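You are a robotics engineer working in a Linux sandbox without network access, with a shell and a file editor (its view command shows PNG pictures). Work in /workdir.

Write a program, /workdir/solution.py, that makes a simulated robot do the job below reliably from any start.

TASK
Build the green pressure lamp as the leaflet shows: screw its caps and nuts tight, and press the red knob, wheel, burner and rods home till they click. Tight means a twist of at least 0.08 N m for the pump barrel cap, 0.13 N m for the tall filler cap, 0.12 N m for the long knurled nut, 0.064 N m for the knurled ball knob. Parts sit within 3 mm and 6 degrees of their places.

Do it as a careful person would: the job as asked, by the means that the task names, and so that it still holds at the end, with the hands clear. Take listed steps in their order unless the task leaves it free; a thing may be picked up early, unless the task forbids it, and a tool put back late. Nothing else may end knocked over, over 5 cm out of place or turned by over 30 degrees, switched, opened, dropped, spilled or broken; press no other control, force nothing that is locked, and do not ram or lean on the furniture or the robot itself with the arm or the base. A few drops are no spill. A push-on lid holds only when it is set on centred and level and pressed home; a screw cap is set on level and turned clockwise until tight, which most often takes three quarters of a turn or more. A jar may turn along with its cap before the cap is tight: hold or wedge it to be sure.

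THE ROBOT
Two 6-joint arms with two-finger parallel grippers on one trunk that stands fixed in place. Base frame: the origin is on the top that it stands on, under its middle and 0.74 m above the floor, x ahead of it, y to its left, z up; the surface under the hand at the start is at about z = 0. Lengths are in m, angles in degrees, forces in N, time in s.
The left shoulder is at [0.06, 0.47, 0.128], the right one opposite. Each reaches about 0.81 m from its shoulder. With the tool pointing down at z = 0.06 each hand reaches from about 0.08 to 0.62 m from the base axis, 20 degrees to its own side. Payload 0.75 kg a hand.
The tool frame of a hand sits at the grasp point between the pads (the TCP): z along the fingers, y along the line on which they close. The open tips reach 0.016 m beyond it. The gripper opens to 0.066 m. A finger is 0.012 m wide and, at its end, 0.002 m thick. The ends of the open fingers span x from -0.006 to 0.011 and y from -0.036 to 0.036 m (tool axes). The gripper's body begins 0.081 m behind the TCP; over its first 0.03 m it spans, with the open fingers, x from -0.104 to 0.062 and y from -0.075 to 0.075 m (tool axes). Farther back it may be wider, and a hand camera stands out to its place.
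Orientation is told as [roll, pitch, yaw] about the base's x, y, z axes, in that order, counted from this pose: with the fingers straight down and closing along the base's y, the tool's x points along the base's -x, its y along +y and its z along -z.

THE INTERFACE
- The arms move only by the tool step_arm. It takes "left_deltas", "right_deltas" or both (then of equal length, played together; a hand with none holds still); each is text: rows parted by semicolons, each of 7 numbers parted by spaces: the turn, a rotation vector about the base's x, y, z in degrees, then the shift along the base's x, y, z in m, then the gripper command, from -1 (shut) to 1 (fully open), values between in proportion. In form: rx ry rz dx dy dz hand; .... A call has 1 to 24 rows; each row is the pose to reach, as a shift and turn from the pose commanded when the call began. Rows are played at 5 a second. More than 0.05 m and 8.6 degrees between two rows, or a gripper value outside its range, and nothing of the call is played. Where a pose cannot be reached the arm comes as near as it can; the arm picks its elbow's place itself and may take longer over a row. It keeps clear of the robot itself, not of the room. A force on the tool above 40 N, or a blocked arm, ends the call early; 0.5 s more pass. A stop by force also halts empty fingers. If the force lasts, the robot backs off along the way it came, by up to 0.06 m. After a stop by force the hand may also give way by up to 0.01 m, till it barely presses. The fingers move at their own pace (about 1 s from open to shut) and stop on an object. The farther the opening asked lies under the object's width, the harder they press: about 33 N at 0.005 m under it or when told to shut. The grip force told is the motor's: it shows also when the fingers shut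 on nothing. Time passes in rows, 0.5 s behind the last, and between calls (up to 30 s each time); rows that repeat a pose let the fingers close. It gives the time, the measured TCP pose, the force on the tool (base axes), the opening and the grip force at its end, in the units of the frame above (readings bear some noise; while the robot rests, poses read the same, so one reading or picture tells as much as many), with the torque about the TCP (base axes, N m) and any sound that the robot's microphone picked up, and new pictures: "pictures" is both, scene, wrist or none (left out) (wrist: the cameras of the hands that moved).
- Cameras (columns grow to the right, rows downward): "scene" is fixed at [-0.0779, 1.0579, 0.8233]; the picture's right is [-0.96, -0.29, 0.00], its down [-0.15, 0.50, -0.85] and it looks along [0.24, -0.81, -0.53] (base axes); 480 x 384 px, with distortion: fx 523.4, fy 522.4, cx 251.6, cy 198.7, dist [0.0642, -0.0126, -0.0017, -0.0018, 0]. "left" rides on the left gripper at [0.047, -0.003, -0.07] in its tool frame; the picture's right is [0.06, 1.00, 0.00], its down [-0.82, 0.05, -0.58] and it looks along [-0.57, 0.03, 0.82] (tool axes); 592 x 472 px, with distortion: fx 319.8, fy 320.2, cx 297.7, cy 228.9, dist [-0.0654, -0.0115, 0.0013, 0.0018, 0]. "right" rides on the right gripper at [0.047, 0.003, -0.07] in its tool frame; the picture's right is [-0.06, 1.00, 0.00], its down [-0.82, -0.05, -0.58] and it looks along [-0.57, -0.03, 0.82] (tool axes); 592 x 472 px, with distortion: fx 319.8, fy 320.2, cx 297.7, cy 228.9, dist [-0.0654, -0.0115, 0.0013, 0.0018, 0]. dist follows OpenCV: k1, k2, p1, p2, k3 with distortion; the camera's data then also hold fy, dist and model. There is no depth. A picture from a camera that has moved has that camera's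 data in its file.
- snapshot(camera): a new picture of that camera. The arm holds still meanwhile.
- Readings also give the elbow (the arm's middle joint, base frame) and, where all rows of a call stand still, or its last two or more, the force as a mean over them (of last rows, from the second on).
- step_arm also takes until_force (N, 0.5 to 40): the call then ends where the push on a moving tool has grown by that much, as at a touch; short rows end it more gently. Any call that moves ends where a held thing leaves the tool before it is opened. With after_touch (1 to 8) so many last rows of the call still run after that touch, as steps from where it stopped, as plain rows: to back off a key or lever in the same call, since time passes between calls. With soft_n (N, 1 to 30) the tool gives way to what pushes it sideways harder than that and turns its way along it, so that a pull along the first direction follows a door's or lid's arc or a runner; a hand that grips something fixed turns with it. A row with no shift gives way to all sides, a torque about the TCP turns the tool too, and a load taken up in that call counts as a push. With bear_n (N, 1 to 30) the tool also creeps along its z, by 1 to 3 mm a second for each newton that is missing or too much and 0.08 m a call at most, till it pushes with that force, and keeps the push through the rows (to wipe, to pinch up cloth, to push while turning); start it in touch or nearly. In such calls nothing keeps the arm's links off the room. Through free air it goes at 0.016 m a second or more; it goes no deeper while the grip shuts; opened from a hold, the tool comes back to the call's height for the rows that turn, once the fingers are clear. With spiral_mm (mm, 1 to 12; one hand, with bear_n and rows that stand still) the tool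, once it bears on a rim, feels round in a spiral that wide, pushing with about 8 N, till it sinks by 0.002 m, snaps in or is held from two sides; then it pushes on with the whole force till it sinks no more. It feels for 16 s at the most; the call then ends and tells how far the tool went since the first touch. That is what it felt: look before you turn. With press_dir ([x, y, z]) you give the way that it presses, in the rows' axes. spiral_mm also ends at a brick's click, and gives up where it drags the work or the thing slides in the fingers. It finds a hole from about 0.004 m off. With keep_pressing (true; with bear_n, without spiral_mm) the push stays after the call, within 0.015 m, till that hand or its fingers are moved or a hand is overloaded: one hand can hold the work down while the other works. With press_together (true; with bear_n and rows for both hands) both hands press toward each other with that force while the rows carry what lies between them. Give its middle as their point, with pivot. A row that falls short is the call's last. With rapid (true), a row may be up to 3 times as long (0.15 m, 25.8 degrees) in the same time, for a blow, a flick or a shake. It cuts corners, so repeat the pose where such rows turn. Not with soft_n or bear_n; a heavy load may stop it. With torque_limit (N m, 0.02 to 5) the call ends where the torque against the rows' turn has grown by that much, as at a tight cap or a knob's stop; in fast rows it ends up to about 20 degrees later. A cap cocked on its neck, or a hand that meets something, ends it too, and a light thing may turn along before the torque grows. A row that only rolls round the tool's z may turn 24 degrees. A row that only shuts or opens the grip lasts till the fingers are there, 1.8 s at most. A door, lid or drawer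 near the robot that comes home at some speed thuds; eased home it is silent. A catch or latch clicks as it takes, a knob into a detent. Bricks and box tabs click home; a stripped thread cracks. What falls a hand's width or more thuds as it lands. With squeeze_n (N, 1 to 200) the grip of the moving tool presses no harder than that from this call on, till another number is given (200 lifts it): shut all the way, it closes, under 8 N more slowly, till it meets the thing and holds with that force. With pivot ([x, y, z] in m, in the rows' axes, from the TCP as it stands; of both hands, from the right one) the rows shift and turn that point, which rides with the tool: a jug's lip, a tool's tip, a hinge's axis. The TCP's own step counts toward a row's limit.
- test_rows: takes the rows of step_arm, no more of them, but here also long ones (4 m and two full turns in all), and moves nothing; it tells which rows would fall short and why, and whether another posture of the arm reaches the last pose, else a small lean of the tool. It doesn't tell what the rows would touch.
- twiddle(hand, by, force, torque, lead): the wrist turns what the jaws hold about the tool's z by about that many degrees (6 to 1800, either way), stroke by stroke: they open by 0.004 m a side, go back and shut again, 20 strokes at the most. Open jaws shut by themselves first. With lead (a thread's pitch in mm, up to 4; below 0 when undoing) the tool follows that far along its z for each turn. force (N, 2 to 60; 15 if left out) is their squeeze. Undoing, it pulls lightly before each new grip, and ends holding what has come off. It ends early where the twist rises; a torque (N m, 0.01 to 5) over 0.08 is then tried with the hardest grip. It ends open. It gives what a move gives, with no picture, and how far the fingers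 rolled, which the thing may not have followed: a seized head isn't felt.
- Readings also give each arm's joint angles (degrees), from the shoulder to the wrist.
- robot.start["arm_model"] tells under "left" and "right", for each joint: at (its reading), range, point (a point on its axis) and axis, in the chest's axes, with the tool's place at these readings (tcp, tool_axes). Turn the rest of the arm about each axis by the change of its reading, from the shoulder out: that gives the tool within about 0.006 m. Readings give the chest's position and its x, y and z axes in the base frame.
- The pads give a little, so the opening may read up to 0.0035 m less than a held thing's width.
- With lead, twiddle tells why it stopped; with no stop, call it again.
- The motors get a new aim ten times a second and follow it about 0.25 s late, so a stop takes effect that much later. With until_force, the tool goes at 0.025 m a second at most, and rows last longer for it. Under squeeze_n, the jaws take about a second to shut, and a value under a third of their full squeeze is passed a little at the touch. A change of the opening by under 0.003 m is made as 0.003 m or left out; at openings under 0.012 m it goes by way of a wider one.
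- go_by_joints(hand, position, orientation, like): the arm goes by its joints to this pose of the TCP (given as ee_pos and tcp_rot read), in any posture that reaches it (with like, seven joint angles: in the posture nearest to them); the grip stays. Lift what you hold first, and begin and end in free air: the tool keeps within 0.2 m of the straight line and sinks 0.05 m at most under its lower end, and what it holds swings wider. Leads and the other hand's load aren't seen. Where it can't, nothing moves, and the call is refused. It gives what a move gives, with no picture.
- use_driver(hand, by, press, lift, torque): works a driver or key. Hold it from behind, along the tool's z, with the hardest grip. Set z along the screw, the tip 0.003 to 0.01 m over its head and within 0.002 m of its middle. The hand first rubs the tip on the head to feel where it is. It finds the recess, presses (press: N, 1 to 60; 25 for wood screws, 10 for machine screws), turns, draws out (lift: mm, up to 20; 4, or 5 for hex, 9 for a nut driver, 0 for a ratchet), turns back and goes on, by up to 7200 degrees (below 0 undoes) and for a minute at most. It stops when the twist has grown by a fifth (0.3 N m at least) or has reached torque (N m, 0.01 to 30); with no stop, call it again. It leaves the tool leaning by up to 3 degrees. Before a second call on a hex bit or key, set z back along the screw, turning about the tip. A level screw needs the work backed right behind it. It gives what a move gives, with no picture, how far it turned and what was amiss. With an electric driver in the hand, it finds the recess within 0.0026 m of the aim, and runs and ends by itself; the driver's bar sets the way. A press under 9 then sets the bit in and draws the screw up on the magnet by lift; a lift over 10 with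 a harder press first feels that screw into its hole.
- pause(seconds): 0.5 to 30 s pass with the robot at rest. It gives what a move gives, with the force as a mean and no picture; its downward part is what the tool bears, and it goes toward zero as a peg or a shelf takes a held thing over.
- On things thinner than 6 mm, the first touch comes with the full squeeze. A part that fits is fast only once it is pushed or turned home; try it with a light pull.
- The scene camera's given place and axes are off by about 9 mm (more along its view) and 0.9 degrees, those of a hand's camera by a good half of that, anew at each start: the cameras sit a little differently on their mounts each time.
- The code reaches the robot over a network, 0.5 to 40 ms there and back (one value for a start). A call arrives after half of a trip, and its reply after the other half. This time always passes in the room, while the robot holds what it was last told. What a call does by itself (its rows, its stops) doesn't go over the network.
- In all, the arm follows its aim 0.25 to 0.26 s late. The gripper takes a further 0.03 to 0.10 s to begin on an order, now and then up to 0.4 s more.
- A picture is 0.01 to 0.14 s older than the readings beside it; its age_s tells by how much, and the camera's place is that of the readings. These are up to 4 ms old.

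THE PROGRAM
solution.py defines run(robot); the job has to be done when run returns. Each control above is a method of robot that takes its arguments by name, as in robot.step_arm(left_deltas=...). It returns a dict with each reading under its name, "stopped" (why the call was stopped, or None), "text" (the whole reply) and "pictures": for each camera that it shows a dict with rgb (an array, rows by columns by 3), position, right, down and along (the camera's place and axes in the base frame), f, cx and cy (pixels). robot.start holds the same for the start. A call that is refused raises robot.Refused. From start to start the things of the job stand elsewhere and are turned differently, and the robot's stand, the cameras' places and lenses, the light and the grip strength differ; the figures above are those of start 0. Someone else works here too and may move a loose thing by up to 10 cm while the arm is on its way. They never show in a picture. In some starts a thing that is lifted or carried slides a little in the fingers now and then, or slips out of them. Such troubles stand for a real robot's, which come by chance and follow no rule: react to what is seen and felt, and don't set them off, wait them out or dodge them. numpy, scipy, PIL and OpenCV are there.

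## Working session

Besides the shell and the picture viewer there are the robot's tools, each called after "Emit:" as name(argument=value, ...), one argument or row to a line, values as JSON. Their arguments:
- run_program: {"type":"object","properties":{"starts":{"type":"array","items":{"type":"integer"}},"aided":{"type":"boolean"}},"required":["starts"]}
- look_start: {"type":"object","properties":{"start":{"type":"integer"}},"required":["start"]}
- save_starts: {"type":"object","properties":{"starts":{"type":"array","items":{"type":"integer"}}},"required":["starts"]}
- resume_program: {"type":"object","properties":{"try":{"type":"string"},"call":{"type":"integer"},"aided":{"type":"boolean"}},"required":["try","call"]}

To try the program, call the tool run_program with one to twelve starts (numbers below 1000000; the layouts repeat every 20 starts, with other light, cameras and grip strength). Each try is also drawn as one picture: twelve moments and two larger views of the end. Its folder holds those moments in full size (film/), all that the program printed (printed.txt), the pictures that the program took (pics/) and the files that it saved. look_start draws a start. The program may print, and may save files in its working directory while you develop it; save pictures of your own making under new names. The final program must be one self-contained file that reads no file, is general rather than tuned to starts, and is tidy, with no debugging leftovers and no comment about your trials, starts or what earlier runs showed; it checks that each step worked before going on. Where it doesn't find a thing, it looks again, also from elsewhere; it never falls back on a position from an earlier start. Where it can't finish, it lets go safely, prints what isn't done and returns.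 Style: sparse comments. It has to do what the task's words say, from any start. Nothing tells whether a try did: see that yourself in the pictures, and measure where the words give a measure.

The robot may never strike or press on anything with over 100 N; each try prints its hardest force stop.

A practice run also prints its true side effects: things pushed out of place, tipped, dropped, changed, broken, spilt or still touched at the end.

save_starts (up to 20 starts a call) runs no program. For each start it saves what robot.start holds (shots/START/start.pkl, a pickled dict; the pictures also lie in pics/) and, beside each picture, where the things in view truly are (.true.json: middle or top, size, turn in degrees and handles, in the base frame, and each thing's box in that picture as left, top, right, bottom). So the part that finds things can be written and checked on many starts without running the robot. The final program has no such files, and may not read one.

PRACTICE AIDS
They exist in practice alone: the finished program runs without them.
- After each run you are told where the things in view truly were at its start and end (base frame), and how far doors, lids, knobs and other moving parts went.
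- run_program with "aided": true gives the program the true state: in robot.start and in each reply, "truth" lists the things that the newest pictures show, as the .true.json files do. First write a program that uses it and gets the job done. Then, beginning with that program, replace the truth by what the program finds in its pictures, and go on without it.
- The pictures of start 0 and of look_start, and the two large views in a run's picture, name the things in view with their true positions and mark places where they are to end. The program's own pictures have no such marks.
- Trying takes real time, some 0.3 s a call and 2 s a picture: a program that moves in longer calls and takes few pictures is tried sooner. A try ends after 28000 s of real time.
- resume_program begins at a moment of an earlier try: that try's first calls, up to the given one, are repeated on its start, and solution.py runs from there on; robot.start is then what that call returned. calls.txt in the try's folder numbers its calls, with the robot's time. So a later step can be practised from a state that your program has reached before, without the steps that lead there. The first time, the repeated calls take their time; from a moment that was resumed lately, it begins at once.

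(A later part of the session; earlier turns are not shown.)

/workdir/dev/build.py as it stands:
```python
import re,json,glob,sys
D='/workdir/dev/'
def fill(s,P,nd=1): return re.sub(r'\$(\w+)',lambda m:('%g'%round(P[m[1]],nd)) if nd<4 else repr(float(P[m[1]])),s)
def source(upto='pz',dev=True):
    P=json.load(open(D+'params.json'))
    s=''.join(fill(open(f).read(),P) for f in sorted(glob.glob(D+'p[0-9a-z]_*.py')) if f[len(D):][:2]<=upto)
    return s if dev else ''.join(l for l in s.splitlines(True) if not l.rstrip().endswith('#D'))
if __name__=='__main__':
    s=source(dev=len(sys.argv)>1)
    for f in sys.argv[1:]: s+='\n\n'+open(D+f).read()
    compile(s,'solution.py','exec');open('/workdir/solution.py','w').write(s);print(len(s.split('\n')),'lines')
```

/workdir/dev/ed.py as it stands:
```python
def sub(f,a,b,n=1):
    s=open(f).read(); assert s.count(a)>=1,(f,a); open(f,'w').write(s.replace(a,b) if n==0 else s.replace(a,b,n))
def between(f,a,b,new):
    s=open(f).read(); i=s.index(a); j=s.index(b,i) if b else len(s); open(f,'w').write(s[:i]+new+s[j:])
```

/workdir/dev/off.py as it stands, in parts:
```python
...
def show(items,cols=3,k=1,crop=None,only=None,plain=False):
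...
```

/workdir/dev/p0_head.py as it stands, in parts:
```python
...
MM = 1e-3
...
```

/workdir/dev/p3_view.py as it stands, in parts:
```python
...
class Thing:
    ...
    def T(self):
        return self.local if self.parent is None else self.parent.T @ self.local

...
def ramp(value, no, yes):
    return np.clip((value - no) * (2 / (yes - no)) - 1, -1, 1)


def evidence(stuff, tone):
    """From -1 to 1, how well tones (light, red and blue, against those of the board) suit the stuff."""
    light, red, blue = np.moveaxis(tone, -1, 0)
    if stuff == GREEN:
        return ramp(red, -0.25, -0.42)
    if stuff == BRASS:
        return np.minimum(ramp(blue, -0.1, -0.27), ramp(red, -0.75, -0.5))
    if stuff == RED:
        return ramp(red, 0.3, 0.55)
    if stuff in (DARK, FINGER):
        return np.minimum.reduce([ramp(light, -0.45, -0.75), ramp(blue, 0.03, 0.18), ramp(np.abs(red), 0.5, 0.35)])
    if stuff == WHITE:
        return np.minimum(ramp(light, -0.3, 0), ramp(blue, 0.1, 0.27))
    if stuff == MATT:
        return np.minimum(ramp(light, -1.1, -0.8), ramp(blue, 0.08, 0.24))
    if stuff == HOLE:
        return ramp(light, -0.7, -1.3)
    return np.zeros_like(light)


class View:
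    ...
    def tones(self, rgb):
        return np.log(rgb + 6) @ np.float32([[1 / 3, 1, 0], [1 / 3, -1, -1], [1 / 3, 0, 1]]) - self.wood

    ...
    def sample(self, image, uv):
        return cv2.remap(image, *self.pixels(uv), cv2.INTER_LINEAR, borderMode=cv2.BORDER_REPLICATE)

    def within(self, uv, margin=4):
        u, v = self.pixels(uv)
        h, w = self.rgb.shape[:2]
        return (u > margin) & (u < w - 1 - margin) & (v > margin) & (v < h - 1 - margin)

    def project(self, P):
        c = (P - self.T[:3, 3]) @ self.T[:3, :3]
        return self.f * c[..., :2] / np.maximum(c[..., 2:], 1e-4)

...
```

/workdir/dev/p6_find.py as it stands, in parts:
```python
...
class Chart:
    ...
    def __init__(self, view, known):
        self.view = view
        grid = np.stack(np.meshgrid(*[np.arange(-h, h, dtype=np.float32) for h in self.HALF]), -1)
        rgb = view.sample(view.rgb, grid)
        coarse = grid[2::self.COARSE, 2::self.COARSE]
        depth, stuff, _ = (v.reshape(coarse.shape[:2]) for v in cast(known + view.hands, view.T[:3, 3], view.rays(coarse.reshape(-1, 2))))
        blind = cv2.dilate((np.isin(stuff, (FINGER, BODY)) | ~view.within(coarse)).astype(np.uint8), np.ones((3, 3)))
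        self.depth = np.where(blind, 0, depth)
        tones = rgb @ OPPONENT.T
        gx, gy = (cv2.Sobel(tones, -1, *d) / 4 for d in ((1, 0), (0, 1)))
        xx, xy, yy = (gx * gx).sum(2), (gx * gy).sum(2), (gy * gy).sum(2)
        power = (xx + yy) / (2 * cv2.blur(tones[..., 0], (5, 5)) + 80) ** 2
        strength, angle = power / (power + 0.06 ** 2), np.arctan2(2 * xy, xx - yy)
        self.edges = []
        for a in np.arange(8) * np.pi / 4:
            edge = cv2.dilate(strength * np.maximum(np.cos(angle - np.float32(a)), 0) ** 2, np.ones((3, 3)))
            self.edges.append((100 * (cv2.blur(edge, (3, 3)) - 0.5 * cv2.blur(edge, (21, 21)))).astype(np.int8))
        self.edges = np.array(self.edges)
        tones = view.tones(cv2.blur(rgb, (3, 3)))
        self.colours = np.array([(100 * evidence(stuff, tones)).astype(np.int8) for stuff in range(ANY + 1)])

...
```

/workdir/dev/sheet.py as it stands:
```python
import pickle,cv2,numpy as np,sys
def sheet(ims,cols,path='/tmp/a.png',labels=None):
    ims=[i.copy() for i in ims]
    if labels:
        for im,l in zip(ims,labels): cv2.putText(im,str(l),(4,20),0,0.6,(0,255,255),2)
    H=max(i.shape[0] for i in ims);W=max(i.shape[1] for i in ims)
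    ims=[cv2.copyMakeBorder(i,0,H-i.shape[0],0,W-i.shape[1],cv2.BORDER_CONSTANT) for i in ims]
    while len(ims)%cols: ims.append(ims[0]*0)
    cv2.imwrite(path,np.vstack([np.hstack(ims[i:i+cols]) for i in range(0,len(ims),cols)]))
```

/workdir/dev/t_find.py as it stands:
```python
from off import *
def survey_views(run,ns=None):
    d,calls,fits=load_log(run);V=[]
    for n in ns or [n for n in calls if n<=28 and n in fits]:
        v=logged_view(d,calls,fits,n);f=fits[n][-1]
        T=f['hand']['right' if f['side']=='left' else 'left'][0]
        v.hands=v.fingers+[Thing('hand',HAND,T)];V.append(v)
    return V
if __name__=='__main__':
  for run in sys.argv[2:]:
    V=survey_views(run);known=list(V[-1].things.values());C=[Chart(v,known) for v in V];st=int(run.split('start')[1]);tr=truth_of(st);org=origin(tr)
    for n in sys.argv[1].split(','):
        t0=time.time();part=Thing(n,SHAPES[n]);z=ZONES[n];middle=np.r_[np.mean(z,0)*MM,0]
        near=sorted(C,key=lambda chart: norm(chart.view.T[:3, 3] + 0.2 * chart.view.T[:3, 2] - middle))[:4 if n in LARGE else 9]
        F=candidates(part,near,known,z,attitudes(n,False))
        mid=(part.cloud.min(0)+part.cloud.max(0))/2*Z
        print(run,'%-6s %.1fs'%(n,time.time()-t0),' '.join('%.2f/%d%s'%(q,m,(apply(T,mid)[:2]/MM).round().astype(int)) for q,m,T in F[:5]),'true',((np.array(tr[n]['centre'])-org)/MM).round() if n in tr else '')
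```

View /tmp/a.png

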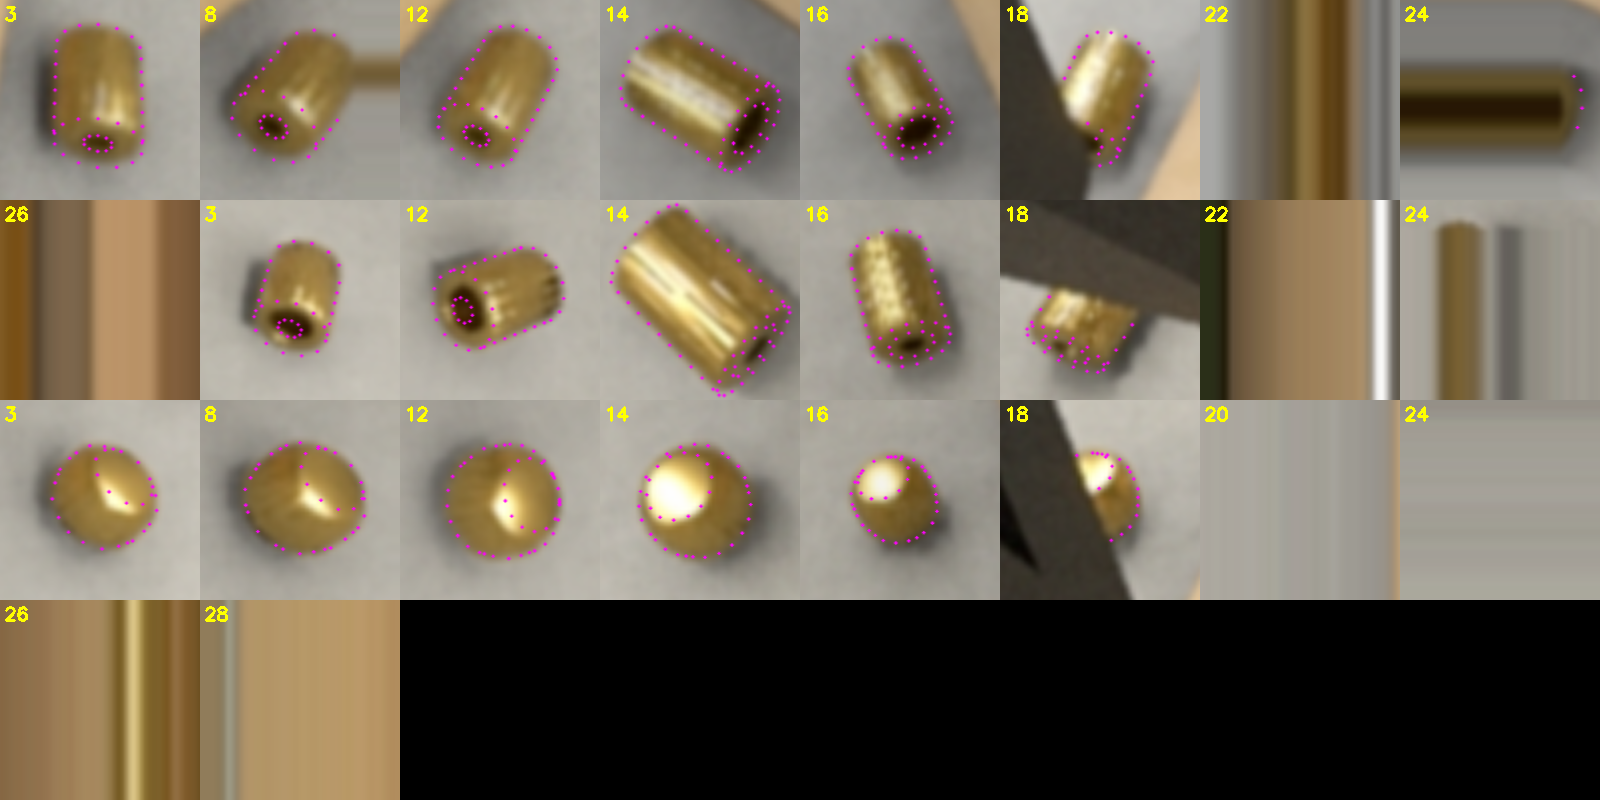

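```bash
cd /workdir/dev; export OMP_NUM_THREADS=1; cat > v5.py <<'E'
from t_find import *
for run,c in(('012_start20',(-156,-85,10)),('012_start27',(-187,-137,10)),('012_start27',(-172,-53,11)),('012_start22',(-167,-158,10))):
    V=survey_views(run)
    for v in V[:8]:
        uv=v.project(np.array(c)*MM+3*MM*np.array([X,-X,Y,-Y]))
        if v.within(uv).all(): 
            rgb=v.sample(v.rgb,uv[None])[0];print(run,v.n,v.wood,v.tones(rgb).T.round(2).tolist(),rgb.mean(0).round())
E
python v5.py
```

```text
012_start20 3 [ 4.97  0.21 -0.39] [[-0.46000000834465027, -0.12999999523162842, -0.10000000149011612, -0.17000000178813934], [0.029999999329447746, -0.029999999329447746, -0.05999999865889549, -0.03999999910593033], [-0.3100000023841858, -0.18000000715255737, -0.0, -0.029999999329447746]] [151. 124.  72.]
012_start20 8 [ 4.87  0.22 -0.4 ] [[-0.30000001192092896, 0.11999999731779099, 0.18000000715255737, -0.07999999821186066], [-0.019999999552965164, -0.10000000149011612, -0.11999999731779099, -0.03999999910593033], [-0.23000000417232513, 0.0, 0.10999999940395355, -0.17000000178813934]] [160. 138.  87.]
012_start20 10 [ 4.92  0.22 -0.39] [[-1.5700000524520874, -1.4700000286102295, -1.5099999904632568, -1.4500000476837158], [-0.20000000298023224, -0.2199999988079071, -0.18000000715255737, -0.20000000298023224], [0.30000001192092896, 0.3199999928474426, 0.3400000035762787, 0.30000001192092896]] [26. 25. 23.]
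012_start20 12 [ 4.78  0.22 -0.39] [[-0.2199999988079071, -0.009999999776482582, 0.2199999988079071, 0.07999999821186066], [-0.019999999552965164, -0.05000000074505806, -0.10000000149011612, -0.029999999329447746], [-0.3100000023841858, -0.15000000596046448, 0.029999999329447746, -0.14000000059604645]] [157. 132.  77.]
012_start20 14 [ 4.65  0.22 -0.39] [[0.20000000298023224, 0.5299999713897705, 0.5799999833106995, 0.5799999833106995], [-0.09000000357627869, -0.15000000596046448, -0.17000000178813934, -0.17000000178813934], [-0.0, 0.0, 0.23999999463558197, 0.2199999988079071]] [189. 175. 134.]
012_start20 16 [ 4.66  0.22 -0.37] [[-0.05000000074505806, 0.4699999988079071, 0.4000000059604645, 0.44999998807907104], [-0.03999999910593033, -0.14000000059604645, -0.12999999523162842, -0.11999999731779099], [-0.2199999988079071, 0.029999999329447746, 0.029999999329447746, 0.05000000074505806]] [175. 157. 106.]
012_start20 18 [ 4.86  0.2  -0.35] [[-0.41999998688697815, 0.5400000214576721, -0.10000000149011612, -0.019999999552965164], [0.029999999329447746, -0.14000000059604645, -0.019999999552965164, -0.019999999552965164], [-0.5199999809265137, 0.18000000715255737, -0.25, -0.17000000178813934]] [170. 146.  93.]
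012_start27 3 [ 4.96  0.22 -0.4 ] [[-0.4699999988079071, 0.20999999344348907, -0.18000000715255737, 0.03999999910593033], [0.029999999329447746, -0.07999999821186066, -0.05000000074505806, -0.05999999865889549], [-0.3799999952316284, -0.05000000074505806, -0.17000000178813934, -0.10999999940395355]] [175. 146.  82.]
012_start27 10 [ 4.92  0.23 -0.4 ] [[-1.4800000190734863, -1.5299999713897705, -1.5, -1.4900000095367432], [-0.18000000715255737, -0.20999999344348907, -0.17000000178813934, -0.20000000298023224], [0.3499999940395355, 0.28999999165534973, 0.3199999928474426, 0.3499999940395355]] [26. 25. 23.]
012_start27 12 [ 4.8   0.23 -0.4 ] [[-0.05000000074505806, -0.12999999523162842, 0.33000001311302185, -0.15000000596046448], [-0.05000000074505806, -0.019999999552965164, -0.09000000357627869, 0.019999999552965164], [-0.18000000715255737, -0.3100000023841858, 0.009999999776482582, -0.3199999928474426]] [164. 135.  74.]
012_start27 14 [ 4.8   0.24 -0.41] [[-0.11999999731779099, 0.5299999713897705, 0.5699999928474426, 0.3700000047683716], [-0.009999999776482582, -0.15000000596046448, -0.17000000178813934, -0.10000000149011612], [-0.27000001072883606, -0.10000000149011612, 0.11999999731779099, 0.029999999329447746]] [215. 190. 121.]
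012_start27 16 [ 4.69  0.24 -0.4 ] [[-0.5199999809265137, 0.4399999976158142, 0.3499999940395355, 0.2800000011920929], [0.05000000074505806, -0.14000000059604645, -0.10999999940395355, -0.10000000149011612], [-0.4399999976158142, -0.09000000357627869, -0.10000000149011612, -0.11999999731779099]] [169. 146.  83.]
012_start27 18 [ 4.93  0.22 -0.38] [[-0.8299999833106995, -0.5400000214576721, -0.949999988079071, -0.3700000047683716], [0.019999999552965164, -0.029999999329447746, -0.07000000029802322, 0.019999999552965164], [-0.12999999523162842, -0.14000000059604645, 0.12999999523162842, -0.4000000059604645]] [94. 75. 41.]
012_start27 3 [ 4.96  0.22 -0.4 ] [[-0.5299999713897705, 0.23000000417232513, -0.4099999964237213, 0.2199999988079071], [0.03999999910593033, -0.11999999731779099, 0.019999999552965164, -0.10999999940395355], [-0.4699999988079071, 0.0, -0.4099999964237213, -0.05999999865889549]] [176. 148.  82.]
012_start27 8 [ 4.86  0.23 -0.41] [[-0.4000000059604645, -0.05999999865889549, -0.33000001311302185, 0.5600000023841858], [0.05000000074505806, -0.05999999865889549, 0.019999999552965164, -0.1899999976158142], [-0.49000000953674316, -0.23000000417232513, -0.3799999952316284, 0.09000000357627869]] [170. 145.  81.]
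012_start27 10 [ 4.92  0.23 -0.4 ] [[-1.5199999809265137, -1.5499999523162842, -1.5199999809265137, -1.5099999904632568], [-0.20000000298023224, -0.20999999344348907, -0.1899999976158142, -0.18000000715255737], [0.3499999940395355, 0.3199999928474426, 0.36000001430511475, 0.3799999952316284]] [25. 24. 22.]
012_start27 12 [ 4.8   0.23 -0.4 ] [[-0.10000000149011612, 0.6399999856948853, -0.05000000074505806, 0.5799999833106995], [0.009999999776482582, -0.20000000298023224, -0.009999999776482582, -0.17000000178813934], [-0.36000001430511475, 0.15000000596046448, -0.23999999463558197, -0.009999999776482582]] [205. 184. 116.]
012_start27 14 [ 4.8   0.24 -0.41] [[0.28999999165534973, 0.6700000166893005, 0.6899999976158142, -0.09000000357627869], [-0.07000000029802322, -0.20999999344348907, -0.23000000417232513, -0.05999999865889549], [-0.1899999976158142, 0.2800000011920929, 0.20999999344348907, -0.18000000715255737]] [216. 199. 144.]
012_start27 16 [ 4.69  0.24 -0.4 ] [[-0.6399999856948853, -0.12999999523162842, 0.5099999904632568, -0.47999998927116394], [0.05999999865889549, -0.05999999865889549, -0.17000000178813934, 0.029999999329447746], [-0.6399999856948853, -0.25, 0.11999999731779099, -0.46000000834465027]] [131. 109.  60.]
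012_start27 18 [ 4.93  0.22 -0.38] [[-0.6899999976158142, -1.059999942779541, -0.03999999910593033, -1.159999966621399], [0.11999999731779099, -0.03999999910593033, -0.05999999865889549, 0.029999999329447746], [-0.6000000238418579, -0.029999999329447746, -0.009999999776482582, -0.23000000417232513]] [97. 76. 41.]
012_start22 3 [ 4.79  0.26 -0.44] [[0.30000001192092896, 0.1899999976158142, 0.07999999821186066, 0.5400000214576721], [-0.1599999964237213, -0.12999999523162842, -0.11999999731779099, -0.18000000715255737], [-0.019999999552965164, -0.009999999776482582, -0.05000000074505806, 0.05999999865889549]] [194. 174. 111.]
012_start22 10 [ 4.76  0.26 -0.43] [[-1.4600000381469727, -1.5, -1.5, -1.4900000095367432], [-0.20999999344348907, -0.15000000596046448, -0.17000000178813934, -0.1899999976158142], [0.30000001192092896, 0.3100000023841858, 0.33000001311302185, 0.3100000023841858]] [23. 21. 18.]
012_start22 12 [ 4.73  0.27 -0.44] [[0.28999999165534973, 0.20999999344348907, 0.10000000149011612, 0.5600000023841858], [-0.18000000715255737, -0.12999999523162842, -0.12999999523162842, -0.18000000715255737], [-0.03999999910593033, -0.23999999463558197, -0.1899999976158142, 0.009999999776482582]] [192. 172.  98.]
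012_start22 14 [ 4.68  0.23 -0.41] [[-0.11999999731779099, 0.23999999463558197, 0.6200000047683716, -0.23000000417232513], [-0.0, -0.05999999865889549, -0.1899999976158142, -0.009999999776482582], [-0.38999998569488525, -0.1899999976158142, 0.07000000029802322, -0.23000000417232513]] [165. 142.  81.]
012_start22 16 [ 4.78  0.22 -0.39] [[-0.36000001430511475, -0.09000000357627869, 0.25, -0.41999998688697815], [0.019999999552965164, -0.03999999910593033, -0.12999999523162842, 0.029999999329447746], [-0.4399999976158142, -0.10999999940395355, 0.03999999910593033, -0.44999998807907104]] [139. 116.  63.]
012_start22 18 [ 4.72  0.2  -0.36] [[-0.3400000035762787, -0.07999999821186066, 0.23999999463558197, -0.5199999809265137], [0.009999999776482582, -0.05000000074505806, -0.10000000149011612, 0.05999999865889549], [-0.28999999165534973, -0.07000000029802322, 0.03999999910593033, -0.46000000834465027]] [125. 105.  62.]
```

```bash
cd /workdir/dev; export OMP_NUM_THREADS=1; cp p9_grasp.py old_p9.txt; cp pa_hands.py old_pa.txt; python - <<'E'
from ed import *
sub('p3_view.py',"        return np.minimum(ramp(blue, -0.1, -0.27), ramp(red, -0.75, -0.5))",
"""        shine = np.minimum.reduce([ramp(light, 0, 0.2), ramp(red, -0.03, -0.09), ramp(blue + 1.2 * red, 0.1, -0.15)])
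        return np.minimum(np.maximum(ramp(blue, -0.1, -0.27), shine), ramp(red, -0.75, -0.5))""")
sub('p6_find.py',"        self.depth = np.where(blind, 0, depth)\n","        self.depth = np.pad(np.where(blind, 0, depth)[1:-1, 1:-1], 1)\n")
E
python t_find.py nut,ball 012_start20 012_start27 012_start22 012_start21; python - <<'E'
from off import *
show([('012_start21',[728,729,730,731])],4,2,('ring',(0,0,0),240),['ring','globe'],False)
E
grep -n -E '^(72[4-9]|73[01])/' ../runs/012_start21/out.txt | cut -c1-150
```

```text
012_start20 nut    1.8s 0.63/188[-156  -86] 0.30/184[-166 -195] 0.30/310[  10 -129] 0.29/265[ -45 -272] 0.27/272[-106 -233] true [-156.  -85.   11.]
012_start20 ball   0.3s 0.66/153[-163 -195] 0.38/154[-155  -80] 0.37/194[ -43 -331] 0.31/205[ -46 -270] 0.23/218[-104 -231] true 
012_start27 nut    1.7s 0.56/142[-187 -137] 0.52/78[ 11 -69] 0.39/315[   1 -134] 0.26/266[ -85 -230] 0.22/135[-177  -54] true [-187. -137.   11.]
012_start27 ball   0.3s 0.72/101[-172  -53] 0.36/103[-188 -142] 0.34/188[ -53 -288] 0.34/222[ -39 -225] 0.22/213[ -88 -237] true 
012_start22 nut    1.7s 0.56/208[-166 -158] 0.49/62[  0 -70] 0.27/126[-145 -284] 0.26/285[ -70 -237] 0.24/294[  47 -258] true [-167. -158.   11.]
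012_start22 ball   0.4s 0.60/122[-144 -283] 0.39/140[  12 -353] 0.33/250[  49 -256] 0.31/175[-163 -161] 0.17/221[ -76 -238] true 
012_start21 nut    1.6s 0.61/166[-180 -126] 0.55/47[ 31 -63] 0.28/315[-118  -49] 0.28/266[ -85 -231] 0.25/228[ -83 -280] true [-181. -126.   10.]
012_start21 ball   0.4s 0.70/253[-116  -55] 0.48/91[ -10 -376] 0.31/162[ -85 -283] 0.28/146[-182 -130] 0.21/227[ -86 -229] true 
1087:725/648   fit r725 21 0.42 [431] cam 0.0 
1088:725/648   fit r725 21 0.42 [431] cam 0.0 
1089:725/648   fit r725 21 0.41 [431] cam 0.0 
1090:725/648   fit r725 21 0.40 [431] cam 0.0 
1091:725/648   fit r725 21 0.40 [431] cam 0.0 
1092:725/648   fit r725 21 0.40 [431] cam 0.0 
1093:726/648   fit l726 21 0.50 [507] cam 0.1 rod 1 0.7 rod 2 0.7 rod 3 0.7 rod 4 0.6
1094:726/648   fit r725 ['finger', 'finger'] 0.27 [74] cam 0.0 
1095:726/648   fit r725l726 ['ring'] 0.46 [476, 517] cam 0.0 
1096:726/648   fit r725l726 ['ring'] 0.46 [476, 517] cam 0.0 
1097:726/648   fit r725l726 ['ring'] 0.45 [476, 517] cam 0.0 
1098:726/648    observe ring True (0.8 -1.1 222.7|-0.2 -3.1 -89.3) local (-5.1 52.2 16.3|131.0 77.5 48.4)
1099:730/651   fit r730 21 0.39 [445] cam 0.0 
1100:730/651   fit r730 21 0.40 [445] cam 0.0 
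1101:730/651   fit r730 21 0.40 [436] cam 0.0 
1102:730/651   fit r730 21 0.41 [440] cam 0.0 
1103:730/651   fit r730 21 0.41 [440] cam 0.0 
1104:730/651   fit r730 21 0.41 [439] cam 0.0 
1105:731/651   fit l731 21 0.61 [612] cam 0.1 
1106:731/651   fit r730l731 ['ring'] 0.30 [491, 541] cam 0.1 ring 1.4
1107:731/651   fit r730l731 ['ring'] 0.45 [461, 506] cam 0.0 ring 6.8
1108:731/651   fit r730l731 ['ring'] 0.45 [461, 503] cam 0.0 ring 6.9
1109:731/651    observe ring True (1.0 -0.4 215.9|3.9 -4.0 -89.6) local (0.4 -0.9 203.8|4.0 -4.0 -90.0)
1110:731/651 CHECKPOINT ring
1111:731/651 STEP hood
1112:731/651   plan hood right cost 2.7 = 1.1 + 1.6 lean 40 turn 285>60 wall 0 [53.28  7.88 81.14  7.29 51.62 -8.52]
1113:731/651   watch 62 best 1.13 own 0.19 far 0.18Traceback (most recent call last):
  File "<stdin>", line 2, in <module>
  File "/workdir/dev/off.py", line 63, in show
    else: ims.append(pic(d,calls,n)['rgb'][::-1,::-1,::-1])
                     ~~~^^^^^^^^^^^
  File "/workdir/dev/off.py", line 44, in pic
    P=calls[n][2]['pictures'];cam=cam or list(P)[0]
                                         ~~~~~~~^^^
IndexError: list index out of range
```

View /tmp/a.png

```text
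The path /tmp/a.png does not exist. Please provide a valid path.
```

```bash
cd /workdir/dev; export OMP_NUM_THREADS=1; python - <<'E'
from off import *
show([('012_start21',[730,731])],2,1.5,None,['ring','globe'],True)
E
```

```text
(no output)
```

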